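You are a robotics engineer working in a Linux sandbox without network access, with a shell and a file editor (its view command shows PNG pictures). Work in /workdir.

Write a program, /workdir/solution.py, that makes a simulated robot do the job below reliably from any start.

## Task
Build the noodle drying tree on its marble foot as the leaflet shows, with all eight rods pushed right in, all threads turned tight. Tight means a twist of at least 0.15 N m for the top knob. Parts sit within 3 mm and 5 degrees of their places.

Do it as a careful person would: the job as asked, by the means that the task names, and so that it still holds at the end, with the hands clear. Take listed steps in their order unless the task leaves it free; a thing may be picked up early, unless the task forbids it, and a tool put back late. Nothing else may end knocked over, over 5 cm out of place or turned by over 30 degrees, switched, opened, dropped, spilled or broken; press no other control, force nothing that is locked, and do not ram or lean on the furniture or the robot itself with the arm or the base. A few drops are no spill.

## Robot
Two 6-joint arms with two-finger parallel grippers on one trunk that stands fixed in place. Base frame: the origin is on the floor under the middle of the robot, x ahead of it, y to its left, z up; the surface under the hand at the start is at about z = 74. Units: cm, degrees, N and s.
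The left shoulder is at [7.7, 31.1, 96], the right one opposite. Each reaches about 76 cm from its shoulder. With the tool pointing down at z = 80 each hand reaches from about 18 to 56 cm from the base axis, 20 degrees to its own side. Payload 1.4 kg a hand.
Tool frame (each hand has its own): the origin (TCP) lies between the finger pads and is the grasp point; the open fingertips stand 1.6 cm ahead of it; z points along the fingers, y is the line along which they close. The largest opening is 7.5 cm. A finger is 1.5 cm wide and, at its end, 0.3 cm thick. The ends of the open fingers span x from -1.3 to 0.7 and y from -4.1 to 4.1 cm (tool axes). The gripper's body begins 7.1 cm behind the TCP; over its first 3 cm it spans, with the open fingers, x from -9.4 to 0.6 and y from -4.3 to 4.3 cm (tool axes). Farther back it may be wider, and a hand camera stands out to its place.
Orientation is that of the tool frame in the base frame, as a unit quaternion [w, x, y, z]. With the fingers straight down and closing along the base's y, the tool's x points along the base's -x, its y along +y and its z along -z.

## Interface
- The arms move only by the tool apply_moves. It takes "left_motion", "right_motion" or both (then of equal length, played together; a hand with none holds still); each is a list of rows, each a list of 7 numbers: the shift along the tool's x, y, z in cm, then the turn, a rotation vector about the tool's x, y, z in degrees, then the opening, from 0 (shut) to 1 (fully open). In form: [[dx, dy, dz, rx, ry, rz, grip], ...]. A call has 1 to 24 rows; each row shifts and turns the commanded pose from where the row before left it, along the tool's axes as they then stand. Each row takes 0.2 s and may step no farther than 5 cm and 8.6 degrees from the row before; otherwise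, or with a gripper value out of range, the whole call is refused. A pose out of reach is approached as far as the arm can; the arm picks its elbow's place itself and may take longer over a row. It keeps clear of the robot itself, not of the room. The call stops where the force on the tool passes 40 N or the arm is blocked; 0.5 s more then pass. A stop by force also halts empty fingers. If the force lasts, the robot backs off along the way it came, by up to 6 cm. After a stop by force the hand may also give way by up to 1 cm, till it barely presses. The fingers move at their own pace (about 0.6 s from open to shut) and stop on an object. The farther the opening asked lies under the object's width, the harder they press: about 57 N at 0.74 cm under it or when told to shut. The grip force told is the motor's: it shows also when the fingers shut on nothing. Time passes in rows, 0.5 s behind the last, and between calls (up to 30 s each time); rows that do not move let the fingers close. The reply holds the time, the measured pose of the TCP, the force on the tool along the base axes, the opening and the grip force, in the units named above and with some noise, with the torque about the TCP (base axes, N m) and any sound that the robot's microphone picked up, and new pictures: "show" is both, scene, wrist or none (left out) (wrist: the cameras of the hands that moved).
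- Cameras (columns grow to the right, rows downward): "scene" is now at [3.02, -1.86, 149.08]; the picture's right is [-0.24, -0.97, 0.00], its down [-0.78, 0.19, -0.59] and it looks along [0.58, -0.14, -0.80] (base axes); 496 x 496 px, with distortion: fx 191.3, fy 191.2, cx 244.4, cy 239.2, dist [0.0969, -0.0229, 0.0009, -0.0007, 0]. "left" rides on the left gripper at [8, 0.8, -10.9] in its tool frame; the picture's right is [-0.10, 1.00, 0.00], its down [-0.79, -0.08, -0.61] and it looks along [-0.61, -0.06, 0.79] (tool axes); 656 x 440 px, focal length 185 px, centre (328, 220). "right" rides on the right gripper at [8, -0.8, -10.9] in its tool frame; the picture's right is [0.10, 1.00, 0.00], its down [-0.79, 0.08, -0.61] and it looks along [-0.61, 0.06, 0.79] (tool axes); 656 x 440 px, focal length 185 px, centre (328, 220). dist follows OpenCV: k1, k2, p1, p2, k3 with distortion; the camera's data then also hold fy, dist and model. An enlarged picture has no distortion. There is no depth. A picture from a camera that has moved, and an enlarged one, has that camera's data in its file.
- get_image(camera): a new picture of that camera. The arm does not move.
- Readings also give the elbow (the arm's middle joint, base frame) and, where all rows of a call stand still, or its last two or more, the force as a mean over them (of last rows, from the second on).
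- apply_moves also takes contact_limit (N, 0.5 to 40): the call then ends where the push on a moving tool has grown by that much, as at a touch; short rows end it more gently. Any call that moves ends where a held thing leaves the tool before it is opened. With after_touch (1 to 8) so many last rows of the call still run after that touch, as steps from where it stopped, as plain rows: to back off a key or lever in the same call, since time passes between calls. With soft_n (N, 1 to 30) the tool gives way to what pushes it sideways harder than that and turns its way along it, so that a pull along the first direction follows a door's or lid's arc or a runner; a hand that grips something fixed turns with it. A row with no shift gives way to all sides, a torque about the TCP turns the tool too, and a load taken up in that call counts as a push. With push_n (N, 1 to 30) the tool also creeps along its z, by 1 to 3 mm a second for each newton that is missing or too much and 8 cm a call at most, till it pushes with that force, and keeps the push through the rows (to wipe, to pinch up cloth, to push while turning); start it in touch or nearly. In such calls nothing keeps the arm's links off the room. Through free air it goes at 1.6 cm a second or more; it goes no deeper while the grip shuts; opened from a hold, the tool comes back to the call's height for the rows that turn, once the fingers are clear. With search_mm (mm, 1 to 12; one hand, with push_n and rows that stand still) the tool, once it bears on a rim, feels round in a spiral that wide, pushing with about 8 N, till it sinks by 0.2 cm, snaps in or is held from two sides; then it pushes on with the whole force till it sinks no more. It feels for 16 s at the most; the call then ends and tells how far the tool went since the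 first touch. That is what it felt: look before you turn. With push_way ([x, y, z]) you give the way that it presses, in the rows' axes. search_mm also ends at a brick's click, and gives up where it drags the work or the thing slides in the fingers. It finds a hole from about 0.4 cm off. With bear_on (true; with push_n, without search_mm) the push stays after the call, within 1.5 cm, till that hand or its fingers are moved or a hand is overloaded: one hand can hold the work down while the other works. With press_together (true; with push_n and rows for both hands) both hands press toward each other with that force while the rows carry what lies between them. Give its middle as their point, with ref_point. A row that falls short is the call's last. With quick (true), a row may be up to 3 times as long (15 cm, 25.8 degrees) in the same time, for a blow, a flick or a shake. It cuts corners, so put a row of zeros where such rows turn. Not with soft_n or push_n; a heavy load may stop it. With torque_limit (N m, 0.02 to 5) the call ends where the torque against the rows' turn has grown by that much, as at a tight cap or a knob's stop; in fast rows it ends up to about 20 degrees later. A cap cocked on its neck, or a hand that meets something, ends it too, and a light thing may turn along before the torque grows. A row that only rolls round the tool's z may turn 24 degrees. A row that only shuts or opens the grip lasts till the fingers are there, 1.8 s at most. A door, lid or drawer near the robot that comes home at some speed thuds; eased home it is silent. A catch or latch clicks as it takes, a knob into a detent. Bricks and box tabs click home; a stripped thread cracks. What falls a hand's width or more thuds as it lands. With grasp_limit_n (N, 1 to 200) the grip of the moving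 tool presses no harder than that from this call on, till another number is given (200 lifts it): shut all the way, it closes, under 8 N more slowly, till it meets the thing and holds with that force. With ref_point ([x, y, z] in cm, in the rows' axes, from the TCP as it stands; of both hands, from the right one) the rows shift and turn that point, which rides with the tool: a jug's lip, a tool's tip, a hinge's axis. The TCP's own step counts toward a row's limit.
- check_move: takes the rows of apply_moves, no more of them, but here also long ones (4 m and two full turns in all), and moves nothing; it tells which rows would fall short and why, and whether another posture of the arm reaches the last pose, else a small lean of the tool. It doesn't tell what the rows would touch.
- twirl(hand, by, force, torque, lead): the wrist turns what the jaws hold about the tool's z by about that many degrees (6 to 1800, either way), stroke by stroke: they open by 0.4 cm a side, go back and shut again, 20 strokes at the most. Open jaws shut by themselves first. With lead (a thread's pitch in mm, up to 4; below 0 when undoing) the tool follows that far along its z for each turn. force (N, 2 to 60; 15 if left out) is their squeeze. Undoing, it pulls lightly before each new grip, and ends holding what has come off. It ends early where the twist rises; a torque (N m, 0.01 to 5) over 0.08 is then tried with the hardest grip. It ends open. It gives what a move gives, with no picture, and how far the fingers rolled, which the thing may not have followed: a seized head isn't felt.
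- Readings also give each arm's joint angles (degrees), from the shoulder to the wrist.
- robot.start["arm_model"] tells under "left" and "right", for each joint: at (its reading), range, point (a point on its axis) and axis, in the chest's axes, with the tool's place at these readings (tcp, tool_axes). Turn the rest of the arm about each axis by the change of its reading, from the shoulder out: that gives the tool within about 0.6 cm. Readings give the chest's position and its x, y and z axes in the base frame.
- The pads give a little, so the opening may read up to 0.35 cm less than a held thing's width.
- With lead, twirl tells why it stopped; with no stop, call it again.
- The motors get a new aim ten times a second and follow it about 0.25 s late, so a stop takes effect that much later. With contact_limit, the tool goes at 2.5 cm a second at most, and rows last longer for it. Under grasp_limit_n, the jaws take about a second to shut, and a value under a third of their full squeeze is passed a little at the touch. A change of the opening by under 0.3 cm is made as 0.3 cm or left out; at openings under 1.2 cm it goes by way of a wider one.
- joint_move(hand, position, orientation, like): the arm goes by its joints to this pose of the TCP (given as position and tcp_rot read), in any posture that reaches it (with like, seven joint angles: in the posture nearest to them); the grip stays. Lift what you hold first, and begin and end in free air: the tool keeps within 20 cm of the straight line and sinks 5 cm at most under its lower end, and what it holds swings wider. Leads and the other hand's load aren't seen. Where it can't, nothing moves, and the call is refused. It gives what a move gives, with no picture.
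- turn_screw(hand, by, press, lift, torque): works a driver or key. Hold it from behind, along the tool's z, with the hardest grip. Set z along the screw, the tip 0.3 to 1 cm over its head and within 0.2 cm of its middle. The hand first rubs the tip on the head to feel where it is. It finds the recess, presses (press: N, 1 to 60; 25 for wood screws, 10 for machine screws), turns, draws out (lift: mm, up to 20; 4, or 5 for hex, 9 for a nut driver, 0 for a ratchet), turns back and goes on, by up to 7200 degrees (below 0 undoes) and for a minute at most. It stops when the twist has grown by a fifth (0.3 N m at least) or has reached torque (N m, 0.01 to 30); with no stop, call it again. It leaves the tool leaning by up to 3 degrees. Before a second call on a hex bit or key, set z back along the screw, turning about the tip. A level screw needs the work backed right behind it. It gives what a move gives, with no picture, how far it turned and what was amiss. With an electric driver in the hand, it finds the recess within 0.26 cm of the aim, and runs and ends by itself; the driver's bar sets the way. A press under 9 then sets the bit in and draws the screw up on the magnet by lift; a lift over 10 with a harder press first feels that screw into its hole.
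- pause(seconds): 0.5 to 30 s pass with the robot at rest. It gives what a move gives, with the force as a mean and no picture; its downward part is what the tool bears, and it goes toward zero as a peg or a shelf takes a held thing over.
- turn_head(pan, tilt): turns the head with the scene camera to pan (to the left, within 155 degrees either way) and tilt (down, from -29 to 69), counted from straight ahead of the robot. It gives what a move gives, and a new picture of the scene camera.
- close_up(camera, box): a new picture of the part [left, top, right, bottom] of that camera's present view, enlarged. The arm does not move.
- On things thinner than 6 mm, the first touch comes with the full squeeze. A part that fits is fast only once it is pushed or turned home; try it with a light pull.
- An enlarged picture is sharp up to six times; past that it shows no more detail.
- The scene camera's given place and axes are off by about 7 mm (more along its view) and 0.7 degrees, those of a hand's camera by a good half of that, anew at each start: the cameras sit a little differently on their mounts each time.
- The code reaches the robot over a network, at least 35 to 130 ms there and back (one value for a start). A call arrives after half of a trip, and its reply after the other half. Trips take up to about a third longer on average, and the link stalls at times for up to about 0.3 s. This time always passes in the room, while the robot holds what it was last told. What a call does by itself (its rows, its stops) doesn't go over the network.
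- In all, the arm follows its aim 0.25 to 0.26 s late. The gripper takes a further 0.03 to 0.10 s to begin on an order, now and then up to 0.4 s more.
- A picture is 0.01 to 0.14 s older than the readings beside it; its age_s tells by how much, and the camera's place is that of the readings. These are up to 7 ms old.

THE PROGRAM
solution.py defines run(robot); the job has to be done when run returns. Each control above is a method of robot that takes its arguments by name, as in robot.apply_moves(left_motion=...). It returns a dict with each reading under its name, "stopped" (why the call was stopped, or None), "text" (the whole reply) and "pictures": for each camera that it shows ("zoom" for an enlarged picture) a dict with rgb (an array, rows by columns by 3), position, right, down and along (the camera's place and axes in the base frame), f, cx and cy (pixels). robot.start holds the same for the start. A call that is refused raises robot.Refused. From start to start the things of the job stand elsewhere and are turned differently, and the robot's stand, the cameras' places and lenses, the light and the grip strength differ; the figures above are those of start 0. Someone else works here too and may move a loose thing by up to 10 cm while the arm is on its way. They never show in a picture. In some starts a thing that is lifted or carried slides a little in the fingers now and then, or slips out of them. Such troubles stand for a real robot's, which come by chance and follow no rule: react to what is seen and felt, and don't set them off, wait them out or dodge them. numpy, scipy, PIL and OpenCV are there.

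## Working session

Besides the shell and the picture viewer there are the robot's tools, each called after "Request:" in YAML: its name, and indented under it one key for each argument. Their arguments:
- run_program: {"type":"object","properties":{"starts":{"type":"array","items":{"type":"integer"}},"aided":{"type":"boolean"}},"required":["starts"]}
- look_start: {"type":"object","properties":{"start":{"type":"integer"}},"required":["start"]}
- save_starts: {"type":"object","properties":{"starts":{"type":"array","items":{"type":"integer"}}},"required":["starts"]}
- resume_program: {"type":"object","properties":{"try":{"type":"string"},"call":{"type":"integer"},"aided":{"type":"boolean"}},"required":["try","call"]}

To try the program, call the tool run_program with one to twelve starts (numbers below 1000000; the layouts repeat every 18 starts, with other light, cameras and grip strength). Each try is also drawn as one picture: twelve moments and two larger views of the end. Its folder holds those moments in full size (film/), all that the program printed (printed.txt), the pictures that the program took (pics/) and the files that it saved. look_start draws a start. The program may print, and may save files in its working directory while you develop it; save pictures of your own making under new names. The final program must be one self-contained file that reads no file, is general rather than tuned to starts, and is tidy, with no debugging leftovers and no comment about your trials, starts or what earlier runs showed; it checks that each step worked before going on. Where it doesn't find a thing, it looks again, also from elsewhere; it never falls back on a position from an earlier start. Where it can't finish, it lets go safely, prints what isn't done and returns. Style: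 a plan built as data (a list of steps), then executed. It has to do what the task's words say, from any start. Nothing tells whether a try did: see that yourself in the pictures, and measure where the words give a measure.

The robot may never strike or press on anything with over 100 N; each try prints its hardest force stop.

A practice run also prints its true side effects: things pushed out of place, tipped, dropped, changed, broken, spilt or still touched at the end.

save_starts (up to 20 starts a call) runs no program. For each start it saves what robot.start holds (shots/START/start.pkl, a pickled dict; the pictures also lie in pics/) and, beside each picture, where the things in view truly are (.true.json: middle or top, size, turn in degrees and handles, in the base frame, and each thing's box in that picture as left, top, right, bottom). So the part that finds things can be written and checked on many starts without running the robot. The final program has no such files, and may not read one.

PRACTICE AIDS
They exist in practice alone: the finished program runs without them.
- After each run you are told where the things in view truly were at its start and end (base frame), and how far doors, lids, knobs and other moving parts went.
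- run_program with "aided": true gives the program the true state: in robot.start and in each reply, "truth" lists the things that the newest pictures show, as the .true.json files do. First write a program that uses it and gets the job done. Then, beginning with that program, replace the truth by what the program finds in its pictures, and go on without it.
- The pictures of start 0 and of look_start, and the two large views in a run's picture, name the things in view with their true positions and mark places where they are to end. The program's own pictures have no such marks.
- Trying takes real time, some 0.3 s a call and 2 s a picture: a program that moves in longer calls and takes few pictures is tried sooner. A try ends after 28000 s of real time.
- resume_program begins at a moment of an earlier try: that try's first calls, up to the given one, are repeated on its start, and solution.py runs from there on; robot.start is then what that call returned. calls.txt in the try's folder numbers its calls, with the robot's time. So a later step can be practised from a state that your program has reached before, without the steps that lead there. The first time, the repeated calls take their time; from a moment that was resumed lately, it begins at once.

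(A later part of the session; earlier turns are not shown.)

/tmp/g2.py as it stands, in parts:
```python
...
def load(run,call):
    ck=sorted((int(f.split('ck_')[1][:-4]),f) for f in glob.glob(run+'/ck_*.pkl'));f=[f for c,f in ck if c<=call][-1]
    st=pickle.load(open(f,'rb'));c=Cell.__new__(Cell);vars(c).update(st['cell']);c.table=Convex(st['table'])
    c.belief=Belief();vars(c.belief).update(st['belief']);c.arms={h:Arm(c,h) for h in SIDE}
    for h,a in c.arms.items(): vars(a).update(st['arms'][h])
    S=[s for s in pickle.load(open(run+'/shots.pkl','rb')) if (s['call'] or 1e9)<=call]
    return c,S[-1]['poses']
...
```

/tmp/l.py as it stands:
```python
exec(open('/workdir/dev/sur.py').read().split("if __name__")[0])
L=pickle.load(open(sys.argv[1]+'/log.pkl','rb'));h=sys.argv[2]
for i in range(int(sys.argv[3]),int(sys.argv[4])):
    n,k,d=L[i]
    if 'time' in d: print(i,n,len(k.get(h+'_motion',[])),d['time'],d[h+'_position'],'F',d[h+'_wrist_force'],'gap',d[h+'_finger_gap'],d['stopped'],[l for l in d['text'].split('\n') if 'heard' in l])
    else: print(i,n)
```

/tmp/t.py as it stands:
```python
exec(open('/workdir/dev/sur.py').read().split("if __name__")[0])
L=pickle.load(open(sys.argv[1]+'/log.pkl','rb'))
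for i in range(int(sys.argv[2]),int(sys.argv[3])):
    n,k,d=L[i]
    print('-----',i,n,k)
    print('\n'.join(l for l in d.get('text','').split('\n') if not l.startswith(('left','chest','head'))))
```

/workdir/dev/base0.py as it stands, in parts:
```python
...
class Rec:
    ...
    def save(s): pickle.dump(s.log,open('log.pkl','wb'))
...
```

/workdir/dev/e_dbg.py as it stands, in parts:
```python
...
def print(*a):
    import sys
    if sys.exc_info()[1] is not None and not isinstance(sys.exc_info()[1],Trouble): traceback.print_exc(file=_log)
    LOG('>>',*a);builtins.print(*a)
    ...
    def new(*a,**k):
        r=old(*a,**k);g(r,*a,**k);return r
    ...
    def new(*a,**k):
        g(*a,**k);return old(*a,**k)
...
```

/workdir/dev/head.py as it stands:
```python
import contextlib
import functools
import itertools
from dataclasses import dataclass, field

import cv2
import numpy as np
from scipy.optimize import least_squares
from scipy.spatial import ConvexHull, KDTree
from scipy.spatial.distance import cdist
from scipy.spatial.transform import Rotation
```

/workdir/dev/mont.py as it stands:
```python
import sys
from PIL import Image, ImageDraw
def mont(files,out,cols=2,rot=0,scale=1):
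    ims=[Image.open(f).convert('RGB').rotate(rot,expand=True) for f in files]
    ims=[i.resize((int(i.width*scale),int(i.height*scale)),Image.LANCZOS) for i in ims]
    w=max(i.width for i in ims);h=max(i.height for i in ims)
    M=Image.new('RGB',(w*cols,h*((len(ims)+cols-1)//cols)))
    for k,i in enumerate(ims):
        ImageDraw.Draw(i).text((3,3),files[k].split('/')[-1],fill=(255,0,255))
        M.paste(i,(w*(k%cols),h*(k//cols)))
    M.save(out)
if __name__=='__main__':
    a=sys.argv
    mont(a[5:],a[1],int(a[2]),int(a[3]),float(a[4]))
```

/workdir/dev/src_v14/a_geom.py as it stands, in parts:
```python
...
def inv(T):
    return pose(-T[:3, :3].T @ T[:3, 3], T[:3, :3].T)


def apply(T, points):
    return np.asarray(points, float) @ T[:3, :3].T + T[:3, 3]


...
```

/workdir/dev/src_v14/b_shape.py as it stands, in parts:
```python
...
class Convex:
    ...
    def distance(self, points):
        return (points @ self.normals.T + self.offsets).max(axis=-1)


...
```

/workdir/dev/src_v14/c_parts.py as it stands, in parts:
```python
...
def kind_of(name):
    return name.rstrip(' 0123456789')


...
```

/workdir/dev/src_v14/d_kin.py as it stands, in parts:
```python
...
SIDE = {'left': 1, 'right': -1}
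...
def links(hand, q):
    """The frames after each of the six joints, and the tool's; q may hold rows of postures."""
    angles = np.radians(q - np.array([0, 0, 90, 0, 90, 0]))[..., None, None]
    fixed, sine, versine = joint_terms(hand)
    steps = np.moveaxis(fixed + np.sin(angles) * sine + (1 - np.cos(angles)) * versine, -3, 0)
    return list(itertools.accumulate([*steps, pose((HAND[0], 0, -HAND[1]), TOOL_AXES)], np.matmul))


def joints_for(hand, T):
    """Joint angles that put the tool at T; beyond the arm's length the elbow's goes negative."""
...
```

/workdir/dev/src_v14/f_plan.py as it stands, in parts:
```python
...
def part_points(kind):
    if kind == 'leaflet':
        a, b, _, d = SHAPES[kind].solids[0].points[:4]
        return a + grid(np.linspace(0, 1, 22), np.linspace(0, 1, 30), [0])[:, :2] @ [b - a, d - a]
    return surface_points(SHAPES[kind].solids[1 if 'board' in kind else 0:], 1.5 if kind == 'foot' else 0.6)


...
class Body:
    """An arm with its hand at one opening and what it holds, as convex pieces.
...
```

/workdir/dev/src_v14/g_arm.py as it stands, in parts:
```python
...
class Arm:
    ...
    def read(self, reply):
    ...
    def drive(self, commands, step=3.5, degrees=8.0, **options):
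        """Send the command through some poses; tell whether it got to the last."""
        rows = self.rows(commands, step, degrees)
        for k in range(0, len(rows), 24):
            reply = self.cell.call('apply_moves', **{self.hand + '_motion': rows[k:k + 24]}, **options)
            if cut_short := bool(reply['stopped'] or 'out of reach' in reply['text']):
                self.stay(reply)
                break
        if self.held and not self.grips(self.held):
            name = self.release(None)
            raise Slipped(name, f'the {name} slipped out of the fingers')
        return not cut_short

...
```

View /workdir/runs/048_start8/film/10_1463s.png

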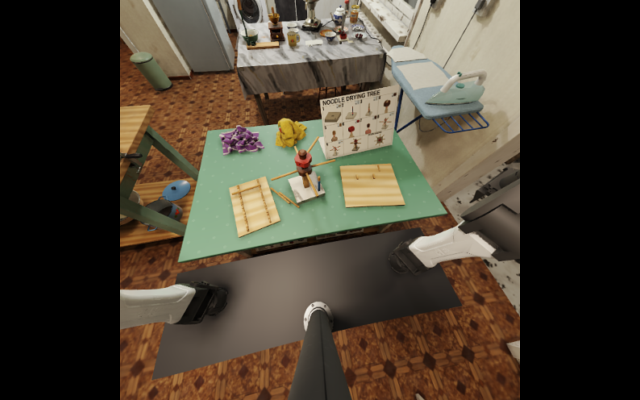

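```bash
cd /workdir; cat > /tmp/n.py <<'E'
exec(open('/tmp/g2.py').read().split("if __name__")[0].replace('''exec(open('/workdir/dev/sur.py').read().split("''','''exec(open('/workdir/dev/sur.py').read().split("'''+'if __name__")[0])\n#') if 0 else open('/tmp/g2.py').read().rsplit("if __name__",1)[0])
run,call,hand=sys.argv[1],int(sys.argv[2]),sys.argv[3]
c,P=load(run,call)
T=P[hand];print('tool',T)
q=joints_for(hand,T);print('q',q)
body=Body(hand,2.6);fr=links(hand,q)
for n,Tn in P.items():
    if n in SIDE: continue
    pts=apply(Tn,part_points(kind_of(n)))
    out=[]
    for link,solids,w in body.groups:
        loc=apply(inv(fr[link]),pts)
        for j,s in enumerate(solids):
            d=s.distance(loc);out.append((round(float(d.min()),1),link,j,loc[d.argmin()].round(1),pts[d.argmin()].round(1)))
    o=min(out,key=lambda o:o[0])
    if o[0]<6: print(n,o)
E
OMP_NUM_THREADS=1 python3 /tmp/n.py runs/048_start8 892 left; OMP_NUM_THREADS=1 python3 /tmp/t.py runs/048_start8 891 892; sed -i "s/if not l.startswith(('left','chest','head'))/if not l.startswith(('chest','head'))/" /tmp/t.py;  OMP_NUM_THREADS=1 python3 /tmp/t.py runs/048_start8 889 898 | grep -E "^(---|left)" | grep -v -E "gap|finger|allow"| cut -c1-260
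```

```text
tool [[-0.78 -0.63 -0.02 47.99]
 [-0.63  0.78 -0.02 12.42]
 [ 0.03 -0.   -1.   78.52]
 [ 0.    0.    0.    1.  ]]
q [17.58 56.94 65.25 58.51 88.62 56.61]
foot (4.7, 6, 0, array([ 5.3, -6.1,  2.6]), array([47.7,  4.3, 76.1]))
rod board (3.6, 6, 5, array([-4.8,  5.1,  2.1]), array([48.5, 19.4, 76.3]))
rod 8 (-0.5, 6, 3, array([  2.7,   0.3, -12.3]), array([45.9, 11.2, 90.9]))
dark hub (5.9, 6, 3, array([  6.6, -12.2, -11.2]), array([50.8, -1. , 89.9]))
rod 4 (1.9, 6, 4, array([1.6, 2.4, 3.5]), array([45.2, 13.2, 75.1]))
rod 3 (2.0, 6, 0, array([ 0.7, -0.9,  3.6]), array([48. , 11.2, 75. ]))
rod 7 (2.0, 6, 0, array([ 0.8, -0.3,  3.6]), array([47.5, 11.6, 75. ]))
----- 891 apply_moves {'left_motion': [[0.17, -0.04, 1.61, 0.13, 0.27, 0.24, 0.3466666666666667], [0.09, -0.0, 1.43, -0.11, 0.25, 0.27, 0.3466666666666667]]}
time: 1403.4
right_position: [17.92, -55.29, 97.75]
right_tcp_rot: [0.082, 0.482, 0.868, -0.088]
right_wrist_force: [0.1, -0.1, -0.6]
right_ft_torque: [-0.01, -0.02, -0.03]
right_finger_gap: 2.66
right_finger_force: 0.1
right_joint angles: [-62.1, -1.3, 0.0, 105.7, 62.1, 93.4, -4.4]
right_elbow: [6.7, -31.31, 122.39]
----- 889 apply_moves {'left_motion': [[1.6, 0.05, 0.48, -1.13, 3.57, -6.53, 0.3466666666666667], [1.75, 0.29, 0.61, -1.28, 3.55, -6.44, 0.3466666666666667], [1.65, 0.37, 0.66, -1.53, 3.49, -6.33, 0.3466666666666667], [1.54, 0.42, 0.71, -1.75, 3.4, -6.18, 0.34
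left_position: [48.4, 12.22, 80.67]
left_tcp_rot: [0.008, -0.331, 0.944, 0.006]
left_wrist_force: [-3.2, 2.3, -0.2]
left_ft_torque: [-0.05, 0.0, -0.03]
left_joint angles: [18.6, 55.3, 0.0, 62.8, 61.7, 91.1, 57.1]
left_elbow: [28.49, 22.51, 111.01]
----- 890 close_up {'camera': 'left', 'box': [175, 38, 471, 237]}
----- 891 apply_moves {'left_motion': [[0.17, -0.04, 1.61, 0.13, 0.27, 0.24, 0.3466666666666667], [0.09, -0.0, 1.43, -0.11, 0.25, 0.27, 0.3466666666666667]]}
left_position: [48.11, 12.15, 78.52]
left_tcp_rot: [0.004, -0.33, 0.944, 0.006]
left_wrist_force: [2.1, 1.0, 5.2]
left_ft_torque: [-0.29, 0.11, -0.07]
left_joint angles: [18.7, 56.7, 0.0, 65.4, 58.0, 90.9, 57.2]
left_elbow: [28.82, 22.31, 110.5]
----- 892 close_up {'camera': 'left', 'box': [156, 34, 481, 252]}
----- 893 apply_moves {'left_motion': [[-0.16, -0.13, -0.09, 0.11, -0.49, -0.19, 0.3466666666666667]]}
left_position: [48.13, 12.19, 78.5]
left_tcp_rot: [0.005, -0.33, 0.944, 0.007]
left_wrist_force: [-1.0, 1.9, 3.0]
left_ft_torque: [-0.2, 0.04, -0.02]
left_joint angles: [18.6, 56.8, 0.0, 65.2, 58.1, 91.0, 57.1]
left_elbow: [28.82, 22.31, 110.5]
----- 894 apply_moves {'left_motion': [[-0.04, -0.08, 0.28, -0.05, -0.05, -0.03, 0.3466666666666667]]}
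left_position: [48.16, 12.2, 78.48]
left_tcp_rot: [0.004, -0.328, 0.945, 0.008]
left_wrist_force: [-1.2, 2.2, 3.0]
left_ft_torque: [-0.26, 0.05, -0.03]
left_joint angles: [18.6, 57.0, 0.0, 64.8, 58.4, 91.0, 56.9]
left_elbow: [28.89, 22.31, 110.41]
----- 895 apply_moves {'left_motion': [[-0.03, -0.09, 0.28, 0.01, -0.08, -0.35, 0.3466666666666667]]}
left_position: [48.13, 12.19, 78.47]
left_tcp_rot: [0.002, -0.328, 0.945, 0.01]
left_wrist_force: [-1.7, 2.6, 4.9]
left_ft_torque: [-0.38, 0.02, -0.1]
left_joint angles: [18.7, 57.4, 0.0, 64.2, 59.0, 91.1, 57.0]
left_elbow: [29.0, 22.19, 110.22]
----- 896 apply_moves {'left_motion': [[0.06, 0.06, 0.37, -0.11, 0.01, -0.06, 0.3466666666666667]]}
left_position: [48.11, 12.21, 78.4]
left_tcp_rot: [0.001, -0.328, 0.945, 0.01]
left_wrist_force: [0.0, 2.8, 5.7]
left_ft_torque: [-0.46, 0.04, -0.1]
left_joint angles: [18.6, 57.4, 0.0, 64.3, 58.9, 90.9, 56.9]
left_elbow: [28.99, 22.31, 110.21]
----- 897 apply_moves {'left_motion': [[0.05, 0.06, 0.5, -0.09, 0.12, 0.06, 0.3466666666666667], [-0.0, -0.07, 0.87, 0.12, -0.14, -0.08, 0.3466666666666667], [-0.01, -0.07, 0.86, 0.12, -0.15, -0.08, 0.3466666666666667]]}
left_position: [48.01, 12.14, 78.01]
left_tcp_rot: [-0.007, -0.327, 0.945, 0.0]
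left_wrist_force: [0.1, 4.6, 11.0]
left_ft_torque: [-0.78, 0.15, -0.14]
left_joint angles: [18.3, 57.7, 0.0, 64.9, 58.1, 89.5, 56.4]
left_elbow: [29.1, 22.42, 110.11]
```

```bash
cd /workdir; sed -n 677,712p runs/048_start4/dbg.txt | cut -c1-200; OMP_NUM_THREADS=1 python3 /tmp/l.py runs/048_start4 left 932 944; OMP_NUM_THREADS=1 python3 /tmp/n.py runs/048_start4 937 left | tail -8
```

```text
>> Done: push four rods into the dark hub.
== checkpoint rod [3] call 932
TAKE c932 cpu345 rod 2 left cost 4.91 [-1.45  0.    7.5 ] skew 0 lean 90
  fit368 c935 left  rod 2 sup 0.95 n 168 d [ 0.13 -0.27 -0.14 -0.09  0.16 -0.46]
  fit369 c937 left  rod 2 sup 0.87 n 168 d [-0.05  0.12  0.01 -0.19 -0.11  0.09]
>> Trouble: the fingers missed the rod 2.
TRUTH rod 2 [([54.6, 17.6, 74.5], 90, -81.0), ([67.5, 14.6, 74.5], 90, -41.0), ([67.9, 20.1, 74.5], 90, -24.0), ([76.3, 27.6, 74.6], 91, -5.0)]
 search370 c957 scene rod 2 mark 0.58 [23.05 32.86 74.92] tilt 87
  fit371 c957 scene rod 2 sup 0.48 n 183 d [-0.    0.   -0.01  0.03 -0.01  0.01]
  fit372 c959 left  rod board sup 0.74 n 69 d [-0.05 -0.1  -0.01 -0.07  0.08  0.06]
 search373 c959 left  rod 2 mark 0.49 [23.76 33.83 76.  ] tilt 89
  fit374 c961 left  rod board sup 0.70 n 92 d [-0.37  0.01  0.17 -0.12  0.77 -0.06]
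 search375 c961 left  rod 2 mark 0.68 [23.65 32.67 74.87] tilt 88
  fit376 c961 left  rod 2 sup 0.77 n 115 d [ 0.01 -0.01  0.02 -0.03  0.01  0.03]
== checkpoint rod [3] call 961
TAKE c961 cpu379 rod 2 left cost 2.46 [-1.21  0.    7.82] skew 0 lean 75
  fit377 c963 left  rod 2 sup 0.42 n 142 d [-0.47  0.4  -0.46  0.65  0.21 -0.05]
  fit378 c964 left  rod 2 sup 0.43 n 138 d [-0.51  0.48 -0.03 -0.1   0.03  0.17]
>> Trouble: the rod 2 is not where it was.
TRUTH rod 2 [([54.6, 17.6, 74.5], 90, -81.0), ([67.5, 14.6, 74.5], 90, -41.0), ([67.9, 20.1, 74.5], 90, -24.0), ([76.3, 27.6, 74.6], 91, -5.0)]
 search379 c977 scene rod 2 mark 0.56 [22.85 32.49 75.61] tilt 89
  fit380 c977 scene rod 2 sup 0.48 n 184 d [-0.   -0.    0.02  0.2  -0.05  0.04]
  fit381 c979 left  rod board sup 0.83 n 40 d [-0.04  0.01  0.02  0.03  0.07  0.11]
 search382 c979 left  rod 2 mark 0.59 [17.6  36.92 74.59] tilt 91
  fit383 c981 left  rod board sup 0.73 n 95 d [-0.23 -0.    0.09 -0.17  0.49 -0.1 ]
 search384 c981 left  rod 2 mark 0.53 [23.88 32.46 75.3 ] tilt 90
  fit385 c985 right rod board sup 0.75 n 166 d [-0.04  0.17  0.22  0.71  0.25 -0.06]
 search386 c985 right rod 2 mark 0.62 [17.22 33.45 74.6 ] tilt 90
  fit387 c985 right rod 2 sup 0.58 n 186 d [ 0.   -0.   -0.   -0.05  0.    0.01]
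  fit388 c989 left  rod board sup 0.55 n 120 d [-0.38  0.13 -0.12 -0.01  0.47 -0.04]
 search389 c989 left  rod 2 mark 0.55 [24.26 37.95 75.4 ] tilt 90
  fit390 c991 left  rod board sup 0.82 n 70 d [-0.26  0.07  0.07  0.12  0.45 -0.17]
 search391 c991 left  rod 2 mark 0.55 [17.92 31.01 74.49] tilt 90
== checkpoint rod [3] call 991
TAKE c991 cpu424 rod 5 left cost 2.82 [1.4  0.   3.38] skew 0 lean -75
  fit392 c993 left  rod 5 sup 0.96 n 168 d [-0.03 -0.04 -0.15  0.13  0.13  0.24]
932 close_up
933 apply_moves 0 1574.5 [38.28, 13.99, 95.54] F [0.5, -0.3, 0.2] gap 2.57 None []
934 apply_moves 22 1580.4 [64.67, 21.02, 81.6] F [3.8, -0.1, 1.0] gap 2.57 None []
935 close_up
936 apply_moves 3 1582.0 [65.05, 20.77, 78.52] F [-2.4, 0.4, 1.0] gap 2.57 None []
937 close_up
938 apply_moves 1 1583.1 [64.84, 21.06, 78.15] F [6.1, -0.7, -0.2] gap 2.57 None []
939 apply_moves 1 1583.9 [64.89, 20.83, 78.4] F [-0.3, -1.0, -0.6] gap 2.57 None []
940 apply_moves 3 1585.2 [65.44, 20.92, 76.69] F [2.4, -0.2, 0.8] gap 2.57 None []
941 apply_moves 1 1586.2 [65.9, 20.85, 77.21] F [0.7, 0.2, -0.1] gap 0.0 None []
942 apply_moves 1 1587.3 [65.83, 20.9, 77.07] F [0.0, -0.3, 0.2] gap 2.61 None []
943 apply_moves 3 1588.5 [64.65, 21.43, 80.33] F [-2.4, 0.5, -0.2] gap 2.61 None []
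q [  12.58   74.9    32.49   58.04   87.14 -101.32]
foot (5.1, 6, 0, array([-14.3,  -9.4,  -1.6]), array([50.4, 11.2, 77.2]))
rod 6 (1.3, 3, 0, array([10.6, -5.8, -0.8]), array([58. , 12.5, 90.8]))
stick (4.0, 6, 3, array([-14.2, -10. , -10.4]), array([47.9, 12.5, 85.5]))
post (3.5, 6, 3, array([-21.1,  -8.9, -10. ]), array([46.1,  5.8, 85.4]))
rod 3 (3.0, 6, 4, array([-2. ,  4.1,  4.6]), array([68.8, 16.5, 74.7]))
rod 2 (1.6, 6, 0, array([-1. , -0.6,  3.2]), array([64.7, 19.4, 74.8]))
rod 5 (2.6, 6, 0, array([-3. , -3.5,  2.8]), array([61.3, 18.8, 74.5]))
```

```bash
cd /workdir; cat src/c_wfind.py; grep -n -E "search.*rod 4|^>>|^TRUTH rod" runs/048_start1/dbg.txt | tail -22 | cut -c1-200
```

```text
# ---------------------------------------------------------------- finding things in a picture

SCALE = 12.0    # pixels to the cm in a view from above
# For each kind: its colour, and how it may lie as (tilt, spins about its own axis, span of headings).
SLIGHT_SPINS = tuple(range(0, 90, 6))
HUB_LIES = [(0, (0,), 90), (16, SLIGHT_SPINS, 360), (90, (0, 45), 180)]
LOOKS = {'post board': ('wood', [(0, (0,), 180)]), 'rod board': ('wood', [(0, (0,), 180)]),
         'leaflet': ('pale', [(0, (0,), 120)]), 'foot': ('pale', [(0, (0,), 360)]),
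         'stick': ('blue', [(90, (0,), 360)]), 'post': ('wood', [(90, (0,), 360)]),
         'dark hub': ('brown', HUB_LIES), 'red hub': ('red', HUB_LIES),
         'spacer': ('wood', [(0, (0,), 90), (25, SLIGHT_SPINS[::2], 360), (90, (0,), 180), (70, (0,), 360)]),
         'knob': ('brown', [(0, (0,), 1), (25, (0,), 360), (78, (0,), 360), (140, (0,), 360), (180, (0,), 1)]),
         'rod': ('wood', [(90, (0,), 180)])}
# How a part may lean on something else after a fall.
HUB_LEANS = [(tilt, (0, 45), 360) for tilt in (32, 46, 60, 75)]
LEANS = {'dark hub': HUB_LEANS, 'red hub': HUB_LEANS, 'post': [(90, (20, 70), 360), (90, (45,), 360)],
         'spacer': [(48, (0,), 360), (90, (18, 72), 180), (90, (36, 54), 180)],
         'knob': [(tilt, (0,), 360) for tilt in (55, 100, 120, 160)]}
LENGTHS = {'stick': STICK_LENGTH, 'post': POST_LENGTH, 'rod': ROD_LENGTH}
BOARDS = ('post board', 'rod board')
STANDING = ('foot', *BOARDS, 'leaflet')


def view_from_above(views, low, high):
    """Pictures from one viewpoint, joined into one that looks straight down on a part of the table."""
    eye = views[0].camera[:3, 3]
    size = np.round((np.asarray(high) - low) * SCALE).astype(int)[::-1]
    picture = {'rgb': np.zeros((size[1], size[0], 3), np.uint8), 'f': SCALE * (eye[2] - TABLE),
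               'cx': (high[1] - eye[1]) * SCALE, 'cy': (high[0] - eye[0]) * SCALE}
    plan = View(picture, frame(eye, -Z, -Y), views[0].name, views[0].gains)
    plan.bend, plan.blanked[:] = inv(views[0].camera) @ plan.camera, True
    for view in views:
        lenses = [np.array([[v.f, 0, v.centre[0]], [0, v.f, v.centre[1]], [0, 0, 1]]) for v in (view, plan)]
        warp = lenses[1] @ plan.bend[:3, :3].T @ np.linalg.inv(lenses[0])
        seen = cv2.warpPerspective(np.ones(view.rgb.shape[:2], np.uint8), warp, size, flags=cv2.INTER_NEAREST)
        seen = cv2.erode(seen, np.ones((9, 9))) > 0
        smooth = cv2.GaussianBlur(view.rgb, (0, 0), max(0.1, 0.4 * (view.f / plan.f - 1)))
        plan.rgb[seen], plan.blanked[seen] = cv2.warpPerspective(smooth, warp, size, flags=cv2.INTER_CUBIC)[seen], False
    return plan


def filled(view, polygons, grow=0):
    """A mask of the convex hulls of some groups of pixels."""
    mask = np.zeros(view.rgb.shape[:2], np.uint8)
    for pixels in polygons:
        cv2.fillConvexPoly(mask, cv2.convexHull(np.clip(np.round(pixels), -1e4, 1e4).astype(np.int32)), 1)
    return cv2.dilate(mask, np.ones((2 * grow + 1,) * 2)) > 0


def table_top(view):
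    """The mask of the green table with all that lies on it."""
    green = cv2.morphologyEx(view.tint('green').astype(np.uint8), cv2.MORPH_OPEN, np.ones((25, 25)))
    return filled(view, [np.argwhere(green[::4, ::4])[:, ::-1] * 4] if green.any() else [])


def footprint(view, name, T, grow):
    return filled(view, [view.project(apply(T, solid.points)) for solid in shape_of(name).solids], grow)


def cross_out(view, name, T):
    """Blank what a known thing accounts for; where parts may lie on it, only its rims."""
    if not shape_of(name).slabs:
        view.blank(footprint(view, name, T, 2))
    for top, halves in shape_of(name).slabs:
        rim = apply(T @ top, at_height(square(2) * halves, 0))
        rim = view.project(np.stack([rim, at_height(rim[:, :2], TABLE)], axis=1))
        for sides in ((0, 1), (2, 3)), ((1, 2), (3, 0)):
            strips = [np.vstack([rim[a], rim[b]]) for a, b in sides]
            k = direction_of(strips[0][2:3] - strips[0][:1])[0] + DIRECTIONS // 2
            view.blank(filled(view, strips, 3), (k - 1, k, k + 1))


def candidates(view, kind, lie, colour, allowed, count):
    """Rough poses at which a thing, lying in one way, best matches edges and colour from above."""
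    shape, (tilt, spins, span) = SHAPES[kind], lie
    corners = shape.corners() - shape.middle
    radius = min(np.linalg.norm(corners, axis=1).max(), 20)
    reach = 3 if radius < 6 else 4 if radius < 9 else 6
    step, stride = np.degrees(1.4 * reach / SCALE / radius), 2 * reach // 3
    if len(spins) > 2:
        turns = [rot(level(way) * tilt) @ rot(Z * spin) for way in range(0, span, 45) for spin in spins]
    else:
        ways = np.arange(-span / 2, span / 2, step)
        turns = [rot(Z * way) @ rot(Y * tilt) @ rot(Z * spin) for way in ways for spin in spins]
    edges, tints = view.evidence(reach).reshape(-1), colour.astype(np.float32)
    patch = int(SCALE * (radius if kind in BOARDS else min(radius, 6)))
    near = cv2.blur(tints, (patch, patch)) > (0.08 if kind in ('stick', 'rod') else 0.3)
    spots = np.argwhere((allowed & near)[::stride, ::stride])[:, ::-1] * stride
    tiles = np.unique(spots // (0.25 * view.f), axis=0, return_inverse=True)[1].ravel()
    flat, eye, found = np.array([1, view.size[0]]), view.camera[:3, 3], []
    # A part may lie on a board; a big thing may seem nearer or farther while the camera's place is unsure.
    lifts = np.array([0, -1, 1]) * (eye[2] - TABLE) / 28 if kind in STANDING else [0.7]
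    for here, R, lift in itertools.product([spots[tiles == tile] for tile in np.unique(tiles)], turns, lifts):
        height, centre = TABLE + lift - (corners @ R[2]).min(), here.mean(axis=0)
        T = pose(view.at_level(centre, height), R) @ pose(-shape.middle)
        inner = apply(T, shape.filling[shape.lit(T, shape.filling, eye)])
        fill = np.round(view.project(inner) - centre).astype(int) @ flat
        share = tints.take((here @ flat)[:, None] + fill, mode='clip').mean(axis=1)
        here, share = here[share > 0.45], share[share > 0.45]
        if len(here):
            points, tangents = shape.showing(T, eye)
            lit = np.flatnonzero(shape.lit(T, points, eye))
            some = lit[spread(len(lit), 70)]
            pixels, normals = view.trace(T, points[some], tangents[some])
            rim = np.round(pixels - centre).astype(int) @ flat + direction_of(normals) * tints.size
            scores = edges.take((here @ flat)[:, None] + rim, mode='clip').mean(axis=1) * share ** 0.5
            place = view.at_level(here[scores.argmax()], height)
            found.append((scores.max(), pose(place, R) @ pose(-shape.middle)))
    found = [T for _, T in sorted(found, key=lambda f: -f[0])]
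    elsewhere = [T for T in found[count:] if norm(apply(T, shape.middle) - apply(found[0], shape.middle)) > radius]
    return found[:count] + elsewhere[:count // 2]


def lowered(view, kind, T, room, onto_parts=False):
    """A pose moved along the line of sight till the thing rests on what is under it."""
    middle = apply(T, SHAPES[kind].middle)
    sight = unit(middle - view.camera[:3, 3])
    shifts = np.arange(-4.5, 4, 0.05)[:, None] * sight / -sight[2]
    points = apply(T, part_points(kind))
    sunk = room.height(points[spread(len(points), 150)] + shifts[:, None]) < -0.3
    if onto_parts:
        ends = apply(T, np.outer((0, LENGTHS[kind]), Z))
        near = room.points[within(room.points, ends.min(axis=0), ends.max(axis=0), 4.5)]
        sunk |= from_segments(near[None], ends[0] + shifts, ends[1] + shifts) < 0.22
    return pose(shifts[max(0, sunk.argmax() - 6)]) @ T


def tipped(view, kind, T, room):
    """The pose of a long part that shows along the same line, tipped over whatever it lies across."""
    middle = apply(T, SHAPES[kind].middle)
    axis = unit(np.cross(T[:3, 2], middle - view.camera[:3, 3]))
    poses = [lowered(view, kind, pose(middle, rot(axis * tip)) @ pose(-middle) @ T, room, onto_parts=True)
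             for tip in np.arange(-24, 24.1, 1.5)]
    return min(poses, key=lambda T: apply(T, SHAPES[kind].middle)[2])


def slid(view, kind, T):
    """The pose of a long part along the same line, either way round, that a picture bears out best."""
    ways = np.eye(4), shift(z=LENGTHS[kind]) @ turn(Y, 180)
    poses = [T @ way @ shift(z=z) for way in ways for z in np.arange(-3.6, 3.7, 0.12)]
    return max(poses, key=lambda T: mark_for(view, kind, T)[0])


def lying_doubt(kind, T, across, height, tilt, yaw):
    """The doubt about a thing on the table, given for its middle."""
    carry = lever(-T[:3, :3] @ SHAPES[kind].middle)
    return carry @ doubt((across, across, height), (tilt, tilt, yaw)) @ carry.T


def lies_flat(T, degrees=5):
    return np.abs(T[2, :3]).max() > np.cos(np.radians(degrees))


def tilt_doubt(kind, T):
    return 0.4 if kind in STANDING else 1.5 if lies_flat(T, 2.5 if kind in LENGTHS else 5) else 6.0


def mark_for(view, kind, T):
    """How well edges and colour bear a pose out, from 0 to 1, and how many pixels of its edges show."""
    shape, eye = SHAPES[kind], view.camera[:3, 3]
    points, tangents = view.visible(shape, T)
    lit, inner = shape.lit(T, points, eye), apply(T, shape.filling[shape.lit(T, shape.filling, eye)])
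    showing = view.inside(view.project(inner)) & ~view.hidden(inner)
    if lit.sum() < 12 or showing.mean() < 0.4:
        return 0.0, 0
    columns, rows = np.round(view.project(inner[showing])).astype(int).T
    share = np.mean(view.tint(LOOKS[kind][0])[rows, columns] & ~view.blanked[rows, columns])
    if kind not in STANDING:    # a piece of a part's outline is matched by much else
        share *= len(points) / len(shape.showing(T, eye)[0])
    pixels, normals = view.trace(T, points[lit], tangents[lit])
    edges = view.evidence(0)[(direction_of(normals), *np.round(pixels).astype(int).T[::-1])] / SURE
    lengths = np.hypot(*(view.project(apply(T, points[lit] + shape.spacing * tangents[lit])) - pixels).T)
    return float(np.average(edges, weights=lengths) * share ** 0.5), lengths.sum()


@dataclass(order=True)
class Sighting:
    """A pose with its mark, and its rank among others for the same thing."""
    rank: float = -np.inf
    mark: float = 0.0
    pose: np.ndarray = field(default=None, compare=False)


def sighting(view, kind, T):
    """Fit a thing near a rough pose."""
    belief = np.linalg.inv(lying_doubt(kind, T, 0.4, 1.2 if kind in STANDING else 0.6, tilt_doubt(kind, T), 4))
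    fineness = view.f / norm(T[:3, 3] - view.camera[:3, 3]) / SCALE * (2 if kind in STANDING else 1)
    reaches = [reach for reach in (12, 7, 4, 2.5) if reach < 5.5 * fineness] + [1.5, 1]
    T = refine([view], SHAPES[kind], T, T, belief, reaches).pose
    mark, length = mark_for(view, kind, T)
    plain = lies_flat(T) or kind == 'rod'
    return Sighting((mark - 0.35) * length ** 0.5 * (1 if plain else 0.85), mark, T)


def search(plan, kind, allowed, room, sharp=None, guesses=()):
    """The best sighting of a kind of thing in a view from above.

    The poses are judged in the sharp view, if there is one, along with any guesses.
    """
    (tint, lies), view, best = LOOKS[kind], sharp or plan, Sighting()
    colour = plan.tint(tint) & ~plan.blanked
    for T in guesses:
        T = locate(view, SHAPES[kind], T, lying_doubt(kind, T, 0.5, 0.2, 1, 3)).pose
        best = max(best, sighting(view, kind, T))
    for lie in lies + LEANS.get(kind, []):
        if lie in lies or best.mark < (0.85 if sharp else 0.65):
            for T in candidates(plan, kind, lie, colour, allowed, 8 if len(lies) == 1 else 4):
                best = max(best, sighting(view, kind, T if kind in STANDING else lowered(plan, kind, T, room)))
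    for _ in range(2 if kind in LENGTHS and best.mark > 0.3 else 0):
        for T in (best.pose, sighting(view, kind, tipped(view, kind, best.pose, room)).pose):
            best = max(best, sighting(view, kind, slid(view, kind, T)))
    return best
635: search346 c934 scene rod 4 mark 0.51 [ 16.63 -56.83  74.57] tilt 90
638: search349 c936 right rod 4 mark 0.65 [ 16.06 -51.8   75.39] tilt 90
644:>> Trouble: the rod 4 is not where it was.
645:TRUTH rod 4 [([69.2, 13.8, 74.5], 90, 115.0), ([30.0, 10.6, 75.5], 90, -96.0)]
646: search353 c956 scene rod 4 mark 0.50 [ 16.7  -57.52  74.2 ] tilt 90
649: search356 c958 right rod 4 mark 0.83 [ 16.11 -48.44  75.41] tilt 90
655:>> Trouble: the rod 4 is not where it was.
656:TRUTH rod 4 [([69.2, 13.8, 74.5], 90, 115.0), ([30.0, 10.6, 75.5], 90, -96.0)]
657: search360 c978 scene rod 4 mark 0.50 [ 16.64 -56.77  74.51] tilt 90
660: search363 c980 right rod 4 mark 0.83 [ 16.1  -48.07  75.43] tilt 90
666:>> Trouble: the rod 4 is not where it was.
667:TRUTH rod 4 [([69.2, 13.8, 74.5], 90, 115.0), ([30.0, 10.6, 75.5], 90, -96.0)]
668: search367 c1000 scene rod 4 mark 0.48 [ 16.59 -56.55  74.78] tilt 90
671: search370 c1002 right rod 4 mark 0.85 [ 16.41 -48.16  74.33] tilt 90
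677:>> Trouble: the rod 4 is not where it was.
678:TRUTH rod 4 [([69.2, 13.8, 74.5], 90, 115.0), ([30.0, 10.6, 75.5], 90, -96.0)]
679: search374 c1022 scene rod 4 mark 0.47 [ 16.5  -58.79  74.73] tilt 89
682: search377 c1024 right rod 4 mark 0.77 [ 15.94 -53.1   76.03] tilt 92
688:>> Trouble: the rod 4 is not where it was.
689:>> Stopped: the rod 4 is not where it was.
690:>> Not done: push four rods into the red hub.
691:>> Not done: make sure that all eight rods are right in.
```

```bash
cd /workdir; python3 dev/mont.py /tmp/m.png 2 0 1 runs/048_start1/fit_356.jpg runs/048_start1/fit_357.jpg runs/048_start4/fit_375.jpg runs/048_start4/fit_386.jpg; ls runs/048_start1/fit_35*; python3 -c "
from PIL import Image
im=Image.open('/workdir/runs/048_start1/fit_353.jpg');print(im.size);im.resize((im.size[0]*3//4,im.size[1]*3//4)).save('/tmp/m2.png')"
```

```text
runs/048_start1/fit_350.jpg
runs/048_start1/fit_351.jpg
runs/048_start1/fit_352.jpg
runs/048_start1/fit_353.jpg
runs/048_start1/fit_355.jpg
runs/048_start1/fit_356.jpg
runs/048_start1/fit_357.jpg
runs/048_start1/fit_358.jpg
runs/048_start1/fit_359.jpg
(1608, 792)
```

View /tmp/m.png

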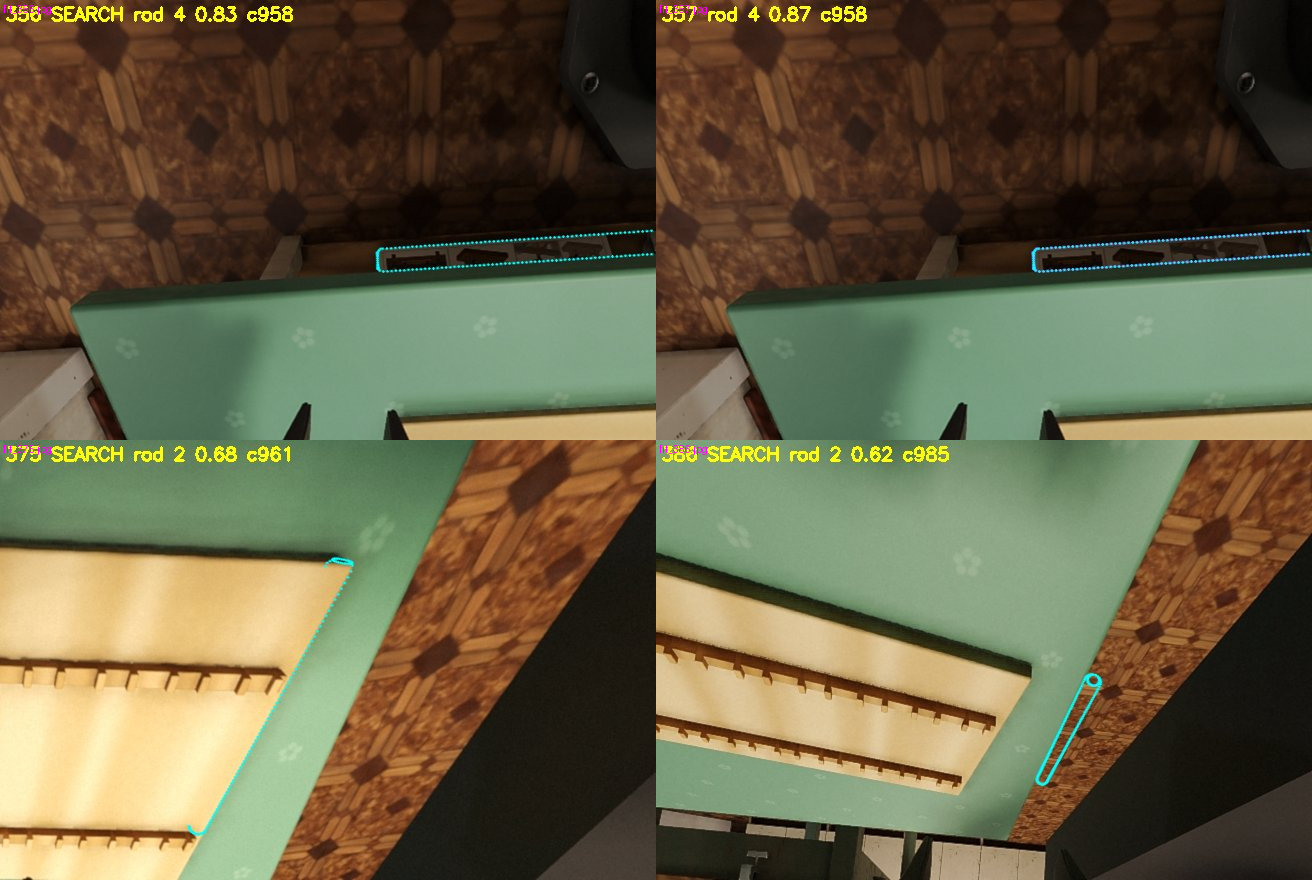

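View /tmp/m2.png

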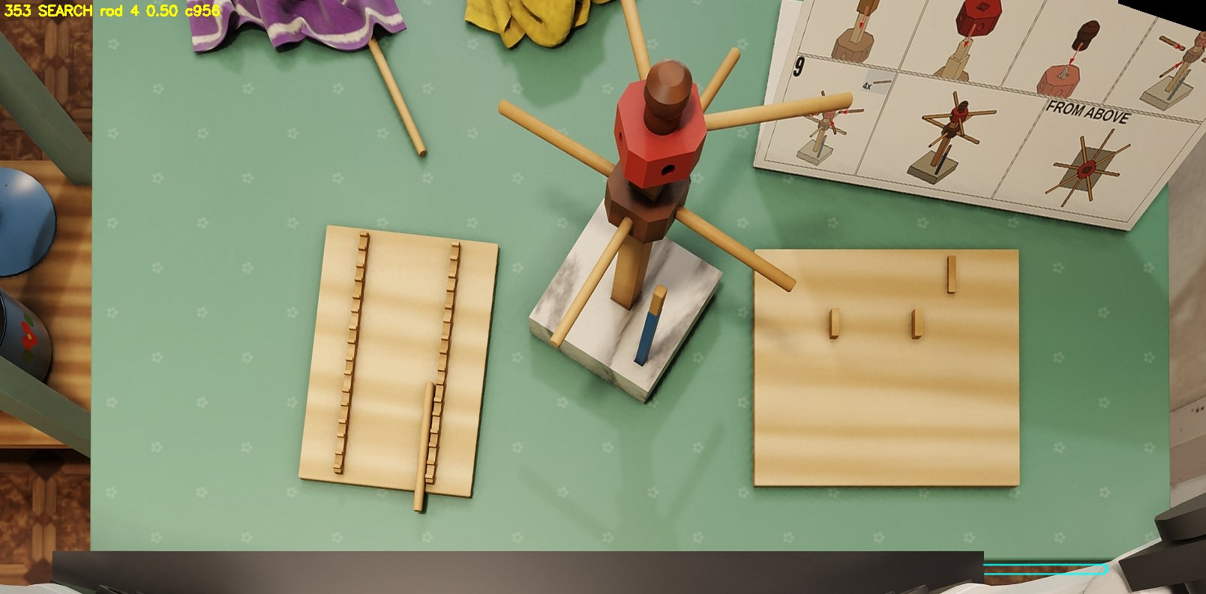

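```bash
cd /workdir; for r in runs/03[026]_* runs/04[0-4]_*; do [ -f $r/printed.txt ] && grep -H -E "Stopped|CRASH" $r/printed.txt; done | cut -c1-170; echo; for r in runs/03[026]_* runs/04[0-4]_*; do [ -f $r/dbg.txt ] && awk -v r=$r '/slipped out/{s=$0;n=1} n&&/search.*(left|right).*mark 0\.[6-9]/{print r, s, $0; n=0}' $r/dbg.txt; done | sed 's/>> Trouble: the//; s/slipped out of the fingers//; s/runs.//' | cut -c1-150
```

```text
runs/032_start18/printed.txt:Stopped: the rod 2 does not go right home.
runs/032_start29/printed.txt:Stopped: the stick lies where it cannot be taken.
runs/040_start37/printed.txt:Stopped: the rod 3 lies where it cannot be taken.
runs/040_start44/printed.txt:Stopped: the rod 5 lies where it cannot be taken.
runs/040_start49/printed.txt:Stopped: the spacer is not where it was.
runs/041_start49/printed.txt:Stopped: the red hub lies where it cannot be taken.
runs/041_start52/printed.txt:Stopped: the rod 1 lies where it cannot be taken.
runs/041_start56/printed.txt:Stopped: the spacer was not found.
runs/041_start59/printed.txt:Stopped: the spacer was not found.
runs/043_start69/printed.txt:Stopped: the fingers missed the rod 1.
runs/043_start77/printed.txt:Stopped: the rod 7 lies where it cannot be taken.
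runs/044_start88/printed.txt:Stopped: the knob is not where it was.

030_start25  rod 7 .  search214 c518 left  rod 7 mark 0.79 [39.23 16.59 76.49] tilt 91
032_start27  rod 4 .  search258 c634 left  rod 4 mark 0.88 [38.53 17.91 75.93] tilt 91
036_start41  rod 2 .  search279 c675 left  rod 2 mark 0.73 [27.09 34.31 76.37] tilt 90
040_start44  red hub .  search123 c207 right red hub mark 0.92 [ 44.94 -27.16  76.39] tilt 0
040_start50  red hub .  search126 c196 right red hub mark 0.94 [ 30.82 -24.02  76.2 ] tilt 15
041_start52  rod 1 .  search173 c450 right rod 1 mark 0.97 [ 50.   -23.33  74.43] tilt 89
041_start57  rod 5 .  search263 c622 left  rod 5 mark 0.83 [35.82 14.8  76.26] tilt 90
041_start58  knob .  search145 c266 right knob mark 0.93 [ 40.35 -13.99  76.59] tilt 79
042_start56  rod 3 .  search231 c586 left  rod 3 mark 0.81 [40.51 29.1  76.27] tilt 90
042_start62  spacer .  search108 c190 right spacer mark 0.95 [ 27.39 -16.14  75.73] tilt 91
042_start64  red hub .  search139 c237 right red hub mark 0.92 [ 32.64 -35.6   76.35] tilt 0
042_start64  rod 7 .  search224 c570 left  rod 7 mark 0.79 [42.84 17.52 76.15] tilt 90
043_start69  rod 1 .  search284 c730 right rod 1 mark 0.80 [ 15.68 -40.77  74.69] tilt 90
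043_start71  red hub .  search141 c228 right red hub mark 0.96 [ 41.1  -28.07  76.38] tilt 0
043_start71  red hub .  search148 c254 right red hub mark 0.96 [ 39.53 -29.32  76.37] tilt 0
043_start76  knob .  search147 c251 right knob mark 0.95 [46.93 -5.15 75.48] tilt 78
043_start77  rod 7 .  search356 c915 left  rod 7 mark 0.69 [32.72 18.97 73.93] tilt 90
044_start77  spacer .  search61 c68 right spacer mark 0.94 [ 26.08 -23.4   76.85] tilt 1
044_start88  knob .  search153 c249 right knob mark 0.62 [ 37.63 -39.66  76.39] tilt 93
044_start90  dark hub .  search99 c147 right dark hub mark 0.90 [ 38.89 -25.96  76.35] tilt 0
044_start92  rod 3 .  search252 c645 left  rod 3 mark 0.75 [36.09 27.68 76.32] tilt 91
```

```bash
cd /workdir; python3 - <<'E'
from PIL import Image,ImageDraw
import glob
rs=['040_start37','040_start44','041_start52','043_start69','043_start77','044_start88']
out=Image.new('RGB',(1350,800))
for i,r in enumerate(rs):
    f=sorted(glob.glob(f'runs/{r}/film/*.png'))[-1];im=Image.open(f).convert('RGB');print(f,im.size)
    im=im.crop((165,90,435,290)).resize((450,333),Image.LANCZOS);ImageDraw.Draw(im).text((3,3),r,fill=(255,255,0));out.paste(im,(450*(i%3),335*(i//3)))
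out.crop((0,0,1350,670)).save('/tmp/m.png')
E
for r in 040_start37 040_start44 041_start52 043_start69 043_start77; do echo $r; grep -E "search.*rod [0-9]|^>> (Tr|St)" runs/$r/dbg.txt | tail -5 | cut -c1-120; done
```

```text
runs/040_start37/film/11_1220s.png (640, 400)
runs/040_start44/film/11_986s.png (640, 400)
runs/041_start52/film/11_773s.png (640, 400)
runs/043_start69/film/11_1355s.png (640, 400)
runs/043_start77/film/11_1457s.png (640, 400)
runs/044_start88/film/11_528s.png (640, 400)
040_start37
 search352 c740 left  rod 3 mark 0.25 [46.09  9.67 76.07] tilt 91
 search354 c743 right rod 3 mark 0.14 [ 51.17 -18.92  77.41] tilt 90
 search357 c746 right rod 3 mark 0.54 [30.9   4.82 75.49] tilt 90
 search361 c749 left  rod 3 mark 0.50 [31.33  5.73 75.49] tilt 90
>> Stopped: the rod 3 lies where it cannot be taken.
040_start44
>> Trouble: the red hub slipped out of the fingers.
>> Trouble: the rod 5 did not stay in its place.
 search241 c605 scene rod 5 mark 0.80 [52.3  -6.68 77.72] tilt 90
 search245 c607 right rod 5 mark 0.82 [52.55 -6.61 77.38] tilt 90
>> Stopped: the rod 5 lies where it cannot be taken.
041_start52
>> Trouble: the rod 1 slipped out of the fingers.
 search169 c448 scene rod 1 mark 0.90 [ 50.17 -23.44  74.29] tilt 89
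 search173 c450 right rod 1 mark 0.97 [ 50.   -23.33  74.43] tilt 89
>> Stopped: the rod 1 lies where it cannot be taken.
043_start69
>> Trouble: the rod 1 is not where it was.
 search313 c840 scene rod 1 mark 0.48 [ 15.34 -51.95  74.23] tilt 90
 search315 c842 right rod 1 mark 0.72 [ 15.85 -41.34  74.58] tilt 90
>> Trouble: the fingers missed the rod 1.
>> Stopped: the fingers missed the rod 1.
043_start77
 search348 c888 left  rod 7 mark 0.78 [36.37 41.35 74.89] tilt 90
>> Trouble: the rod 7 slipped out of the fingers.
 search352 c913 scene rod 7 mark 0.76 [40.01 27.33 75.21] tilt 90
 search356 c915 left  rod 7 mark 0.69 [32.72 18.97 73.93] tilt 90
>> Stopped: the rod 7 lies where it cannot be taken.
```

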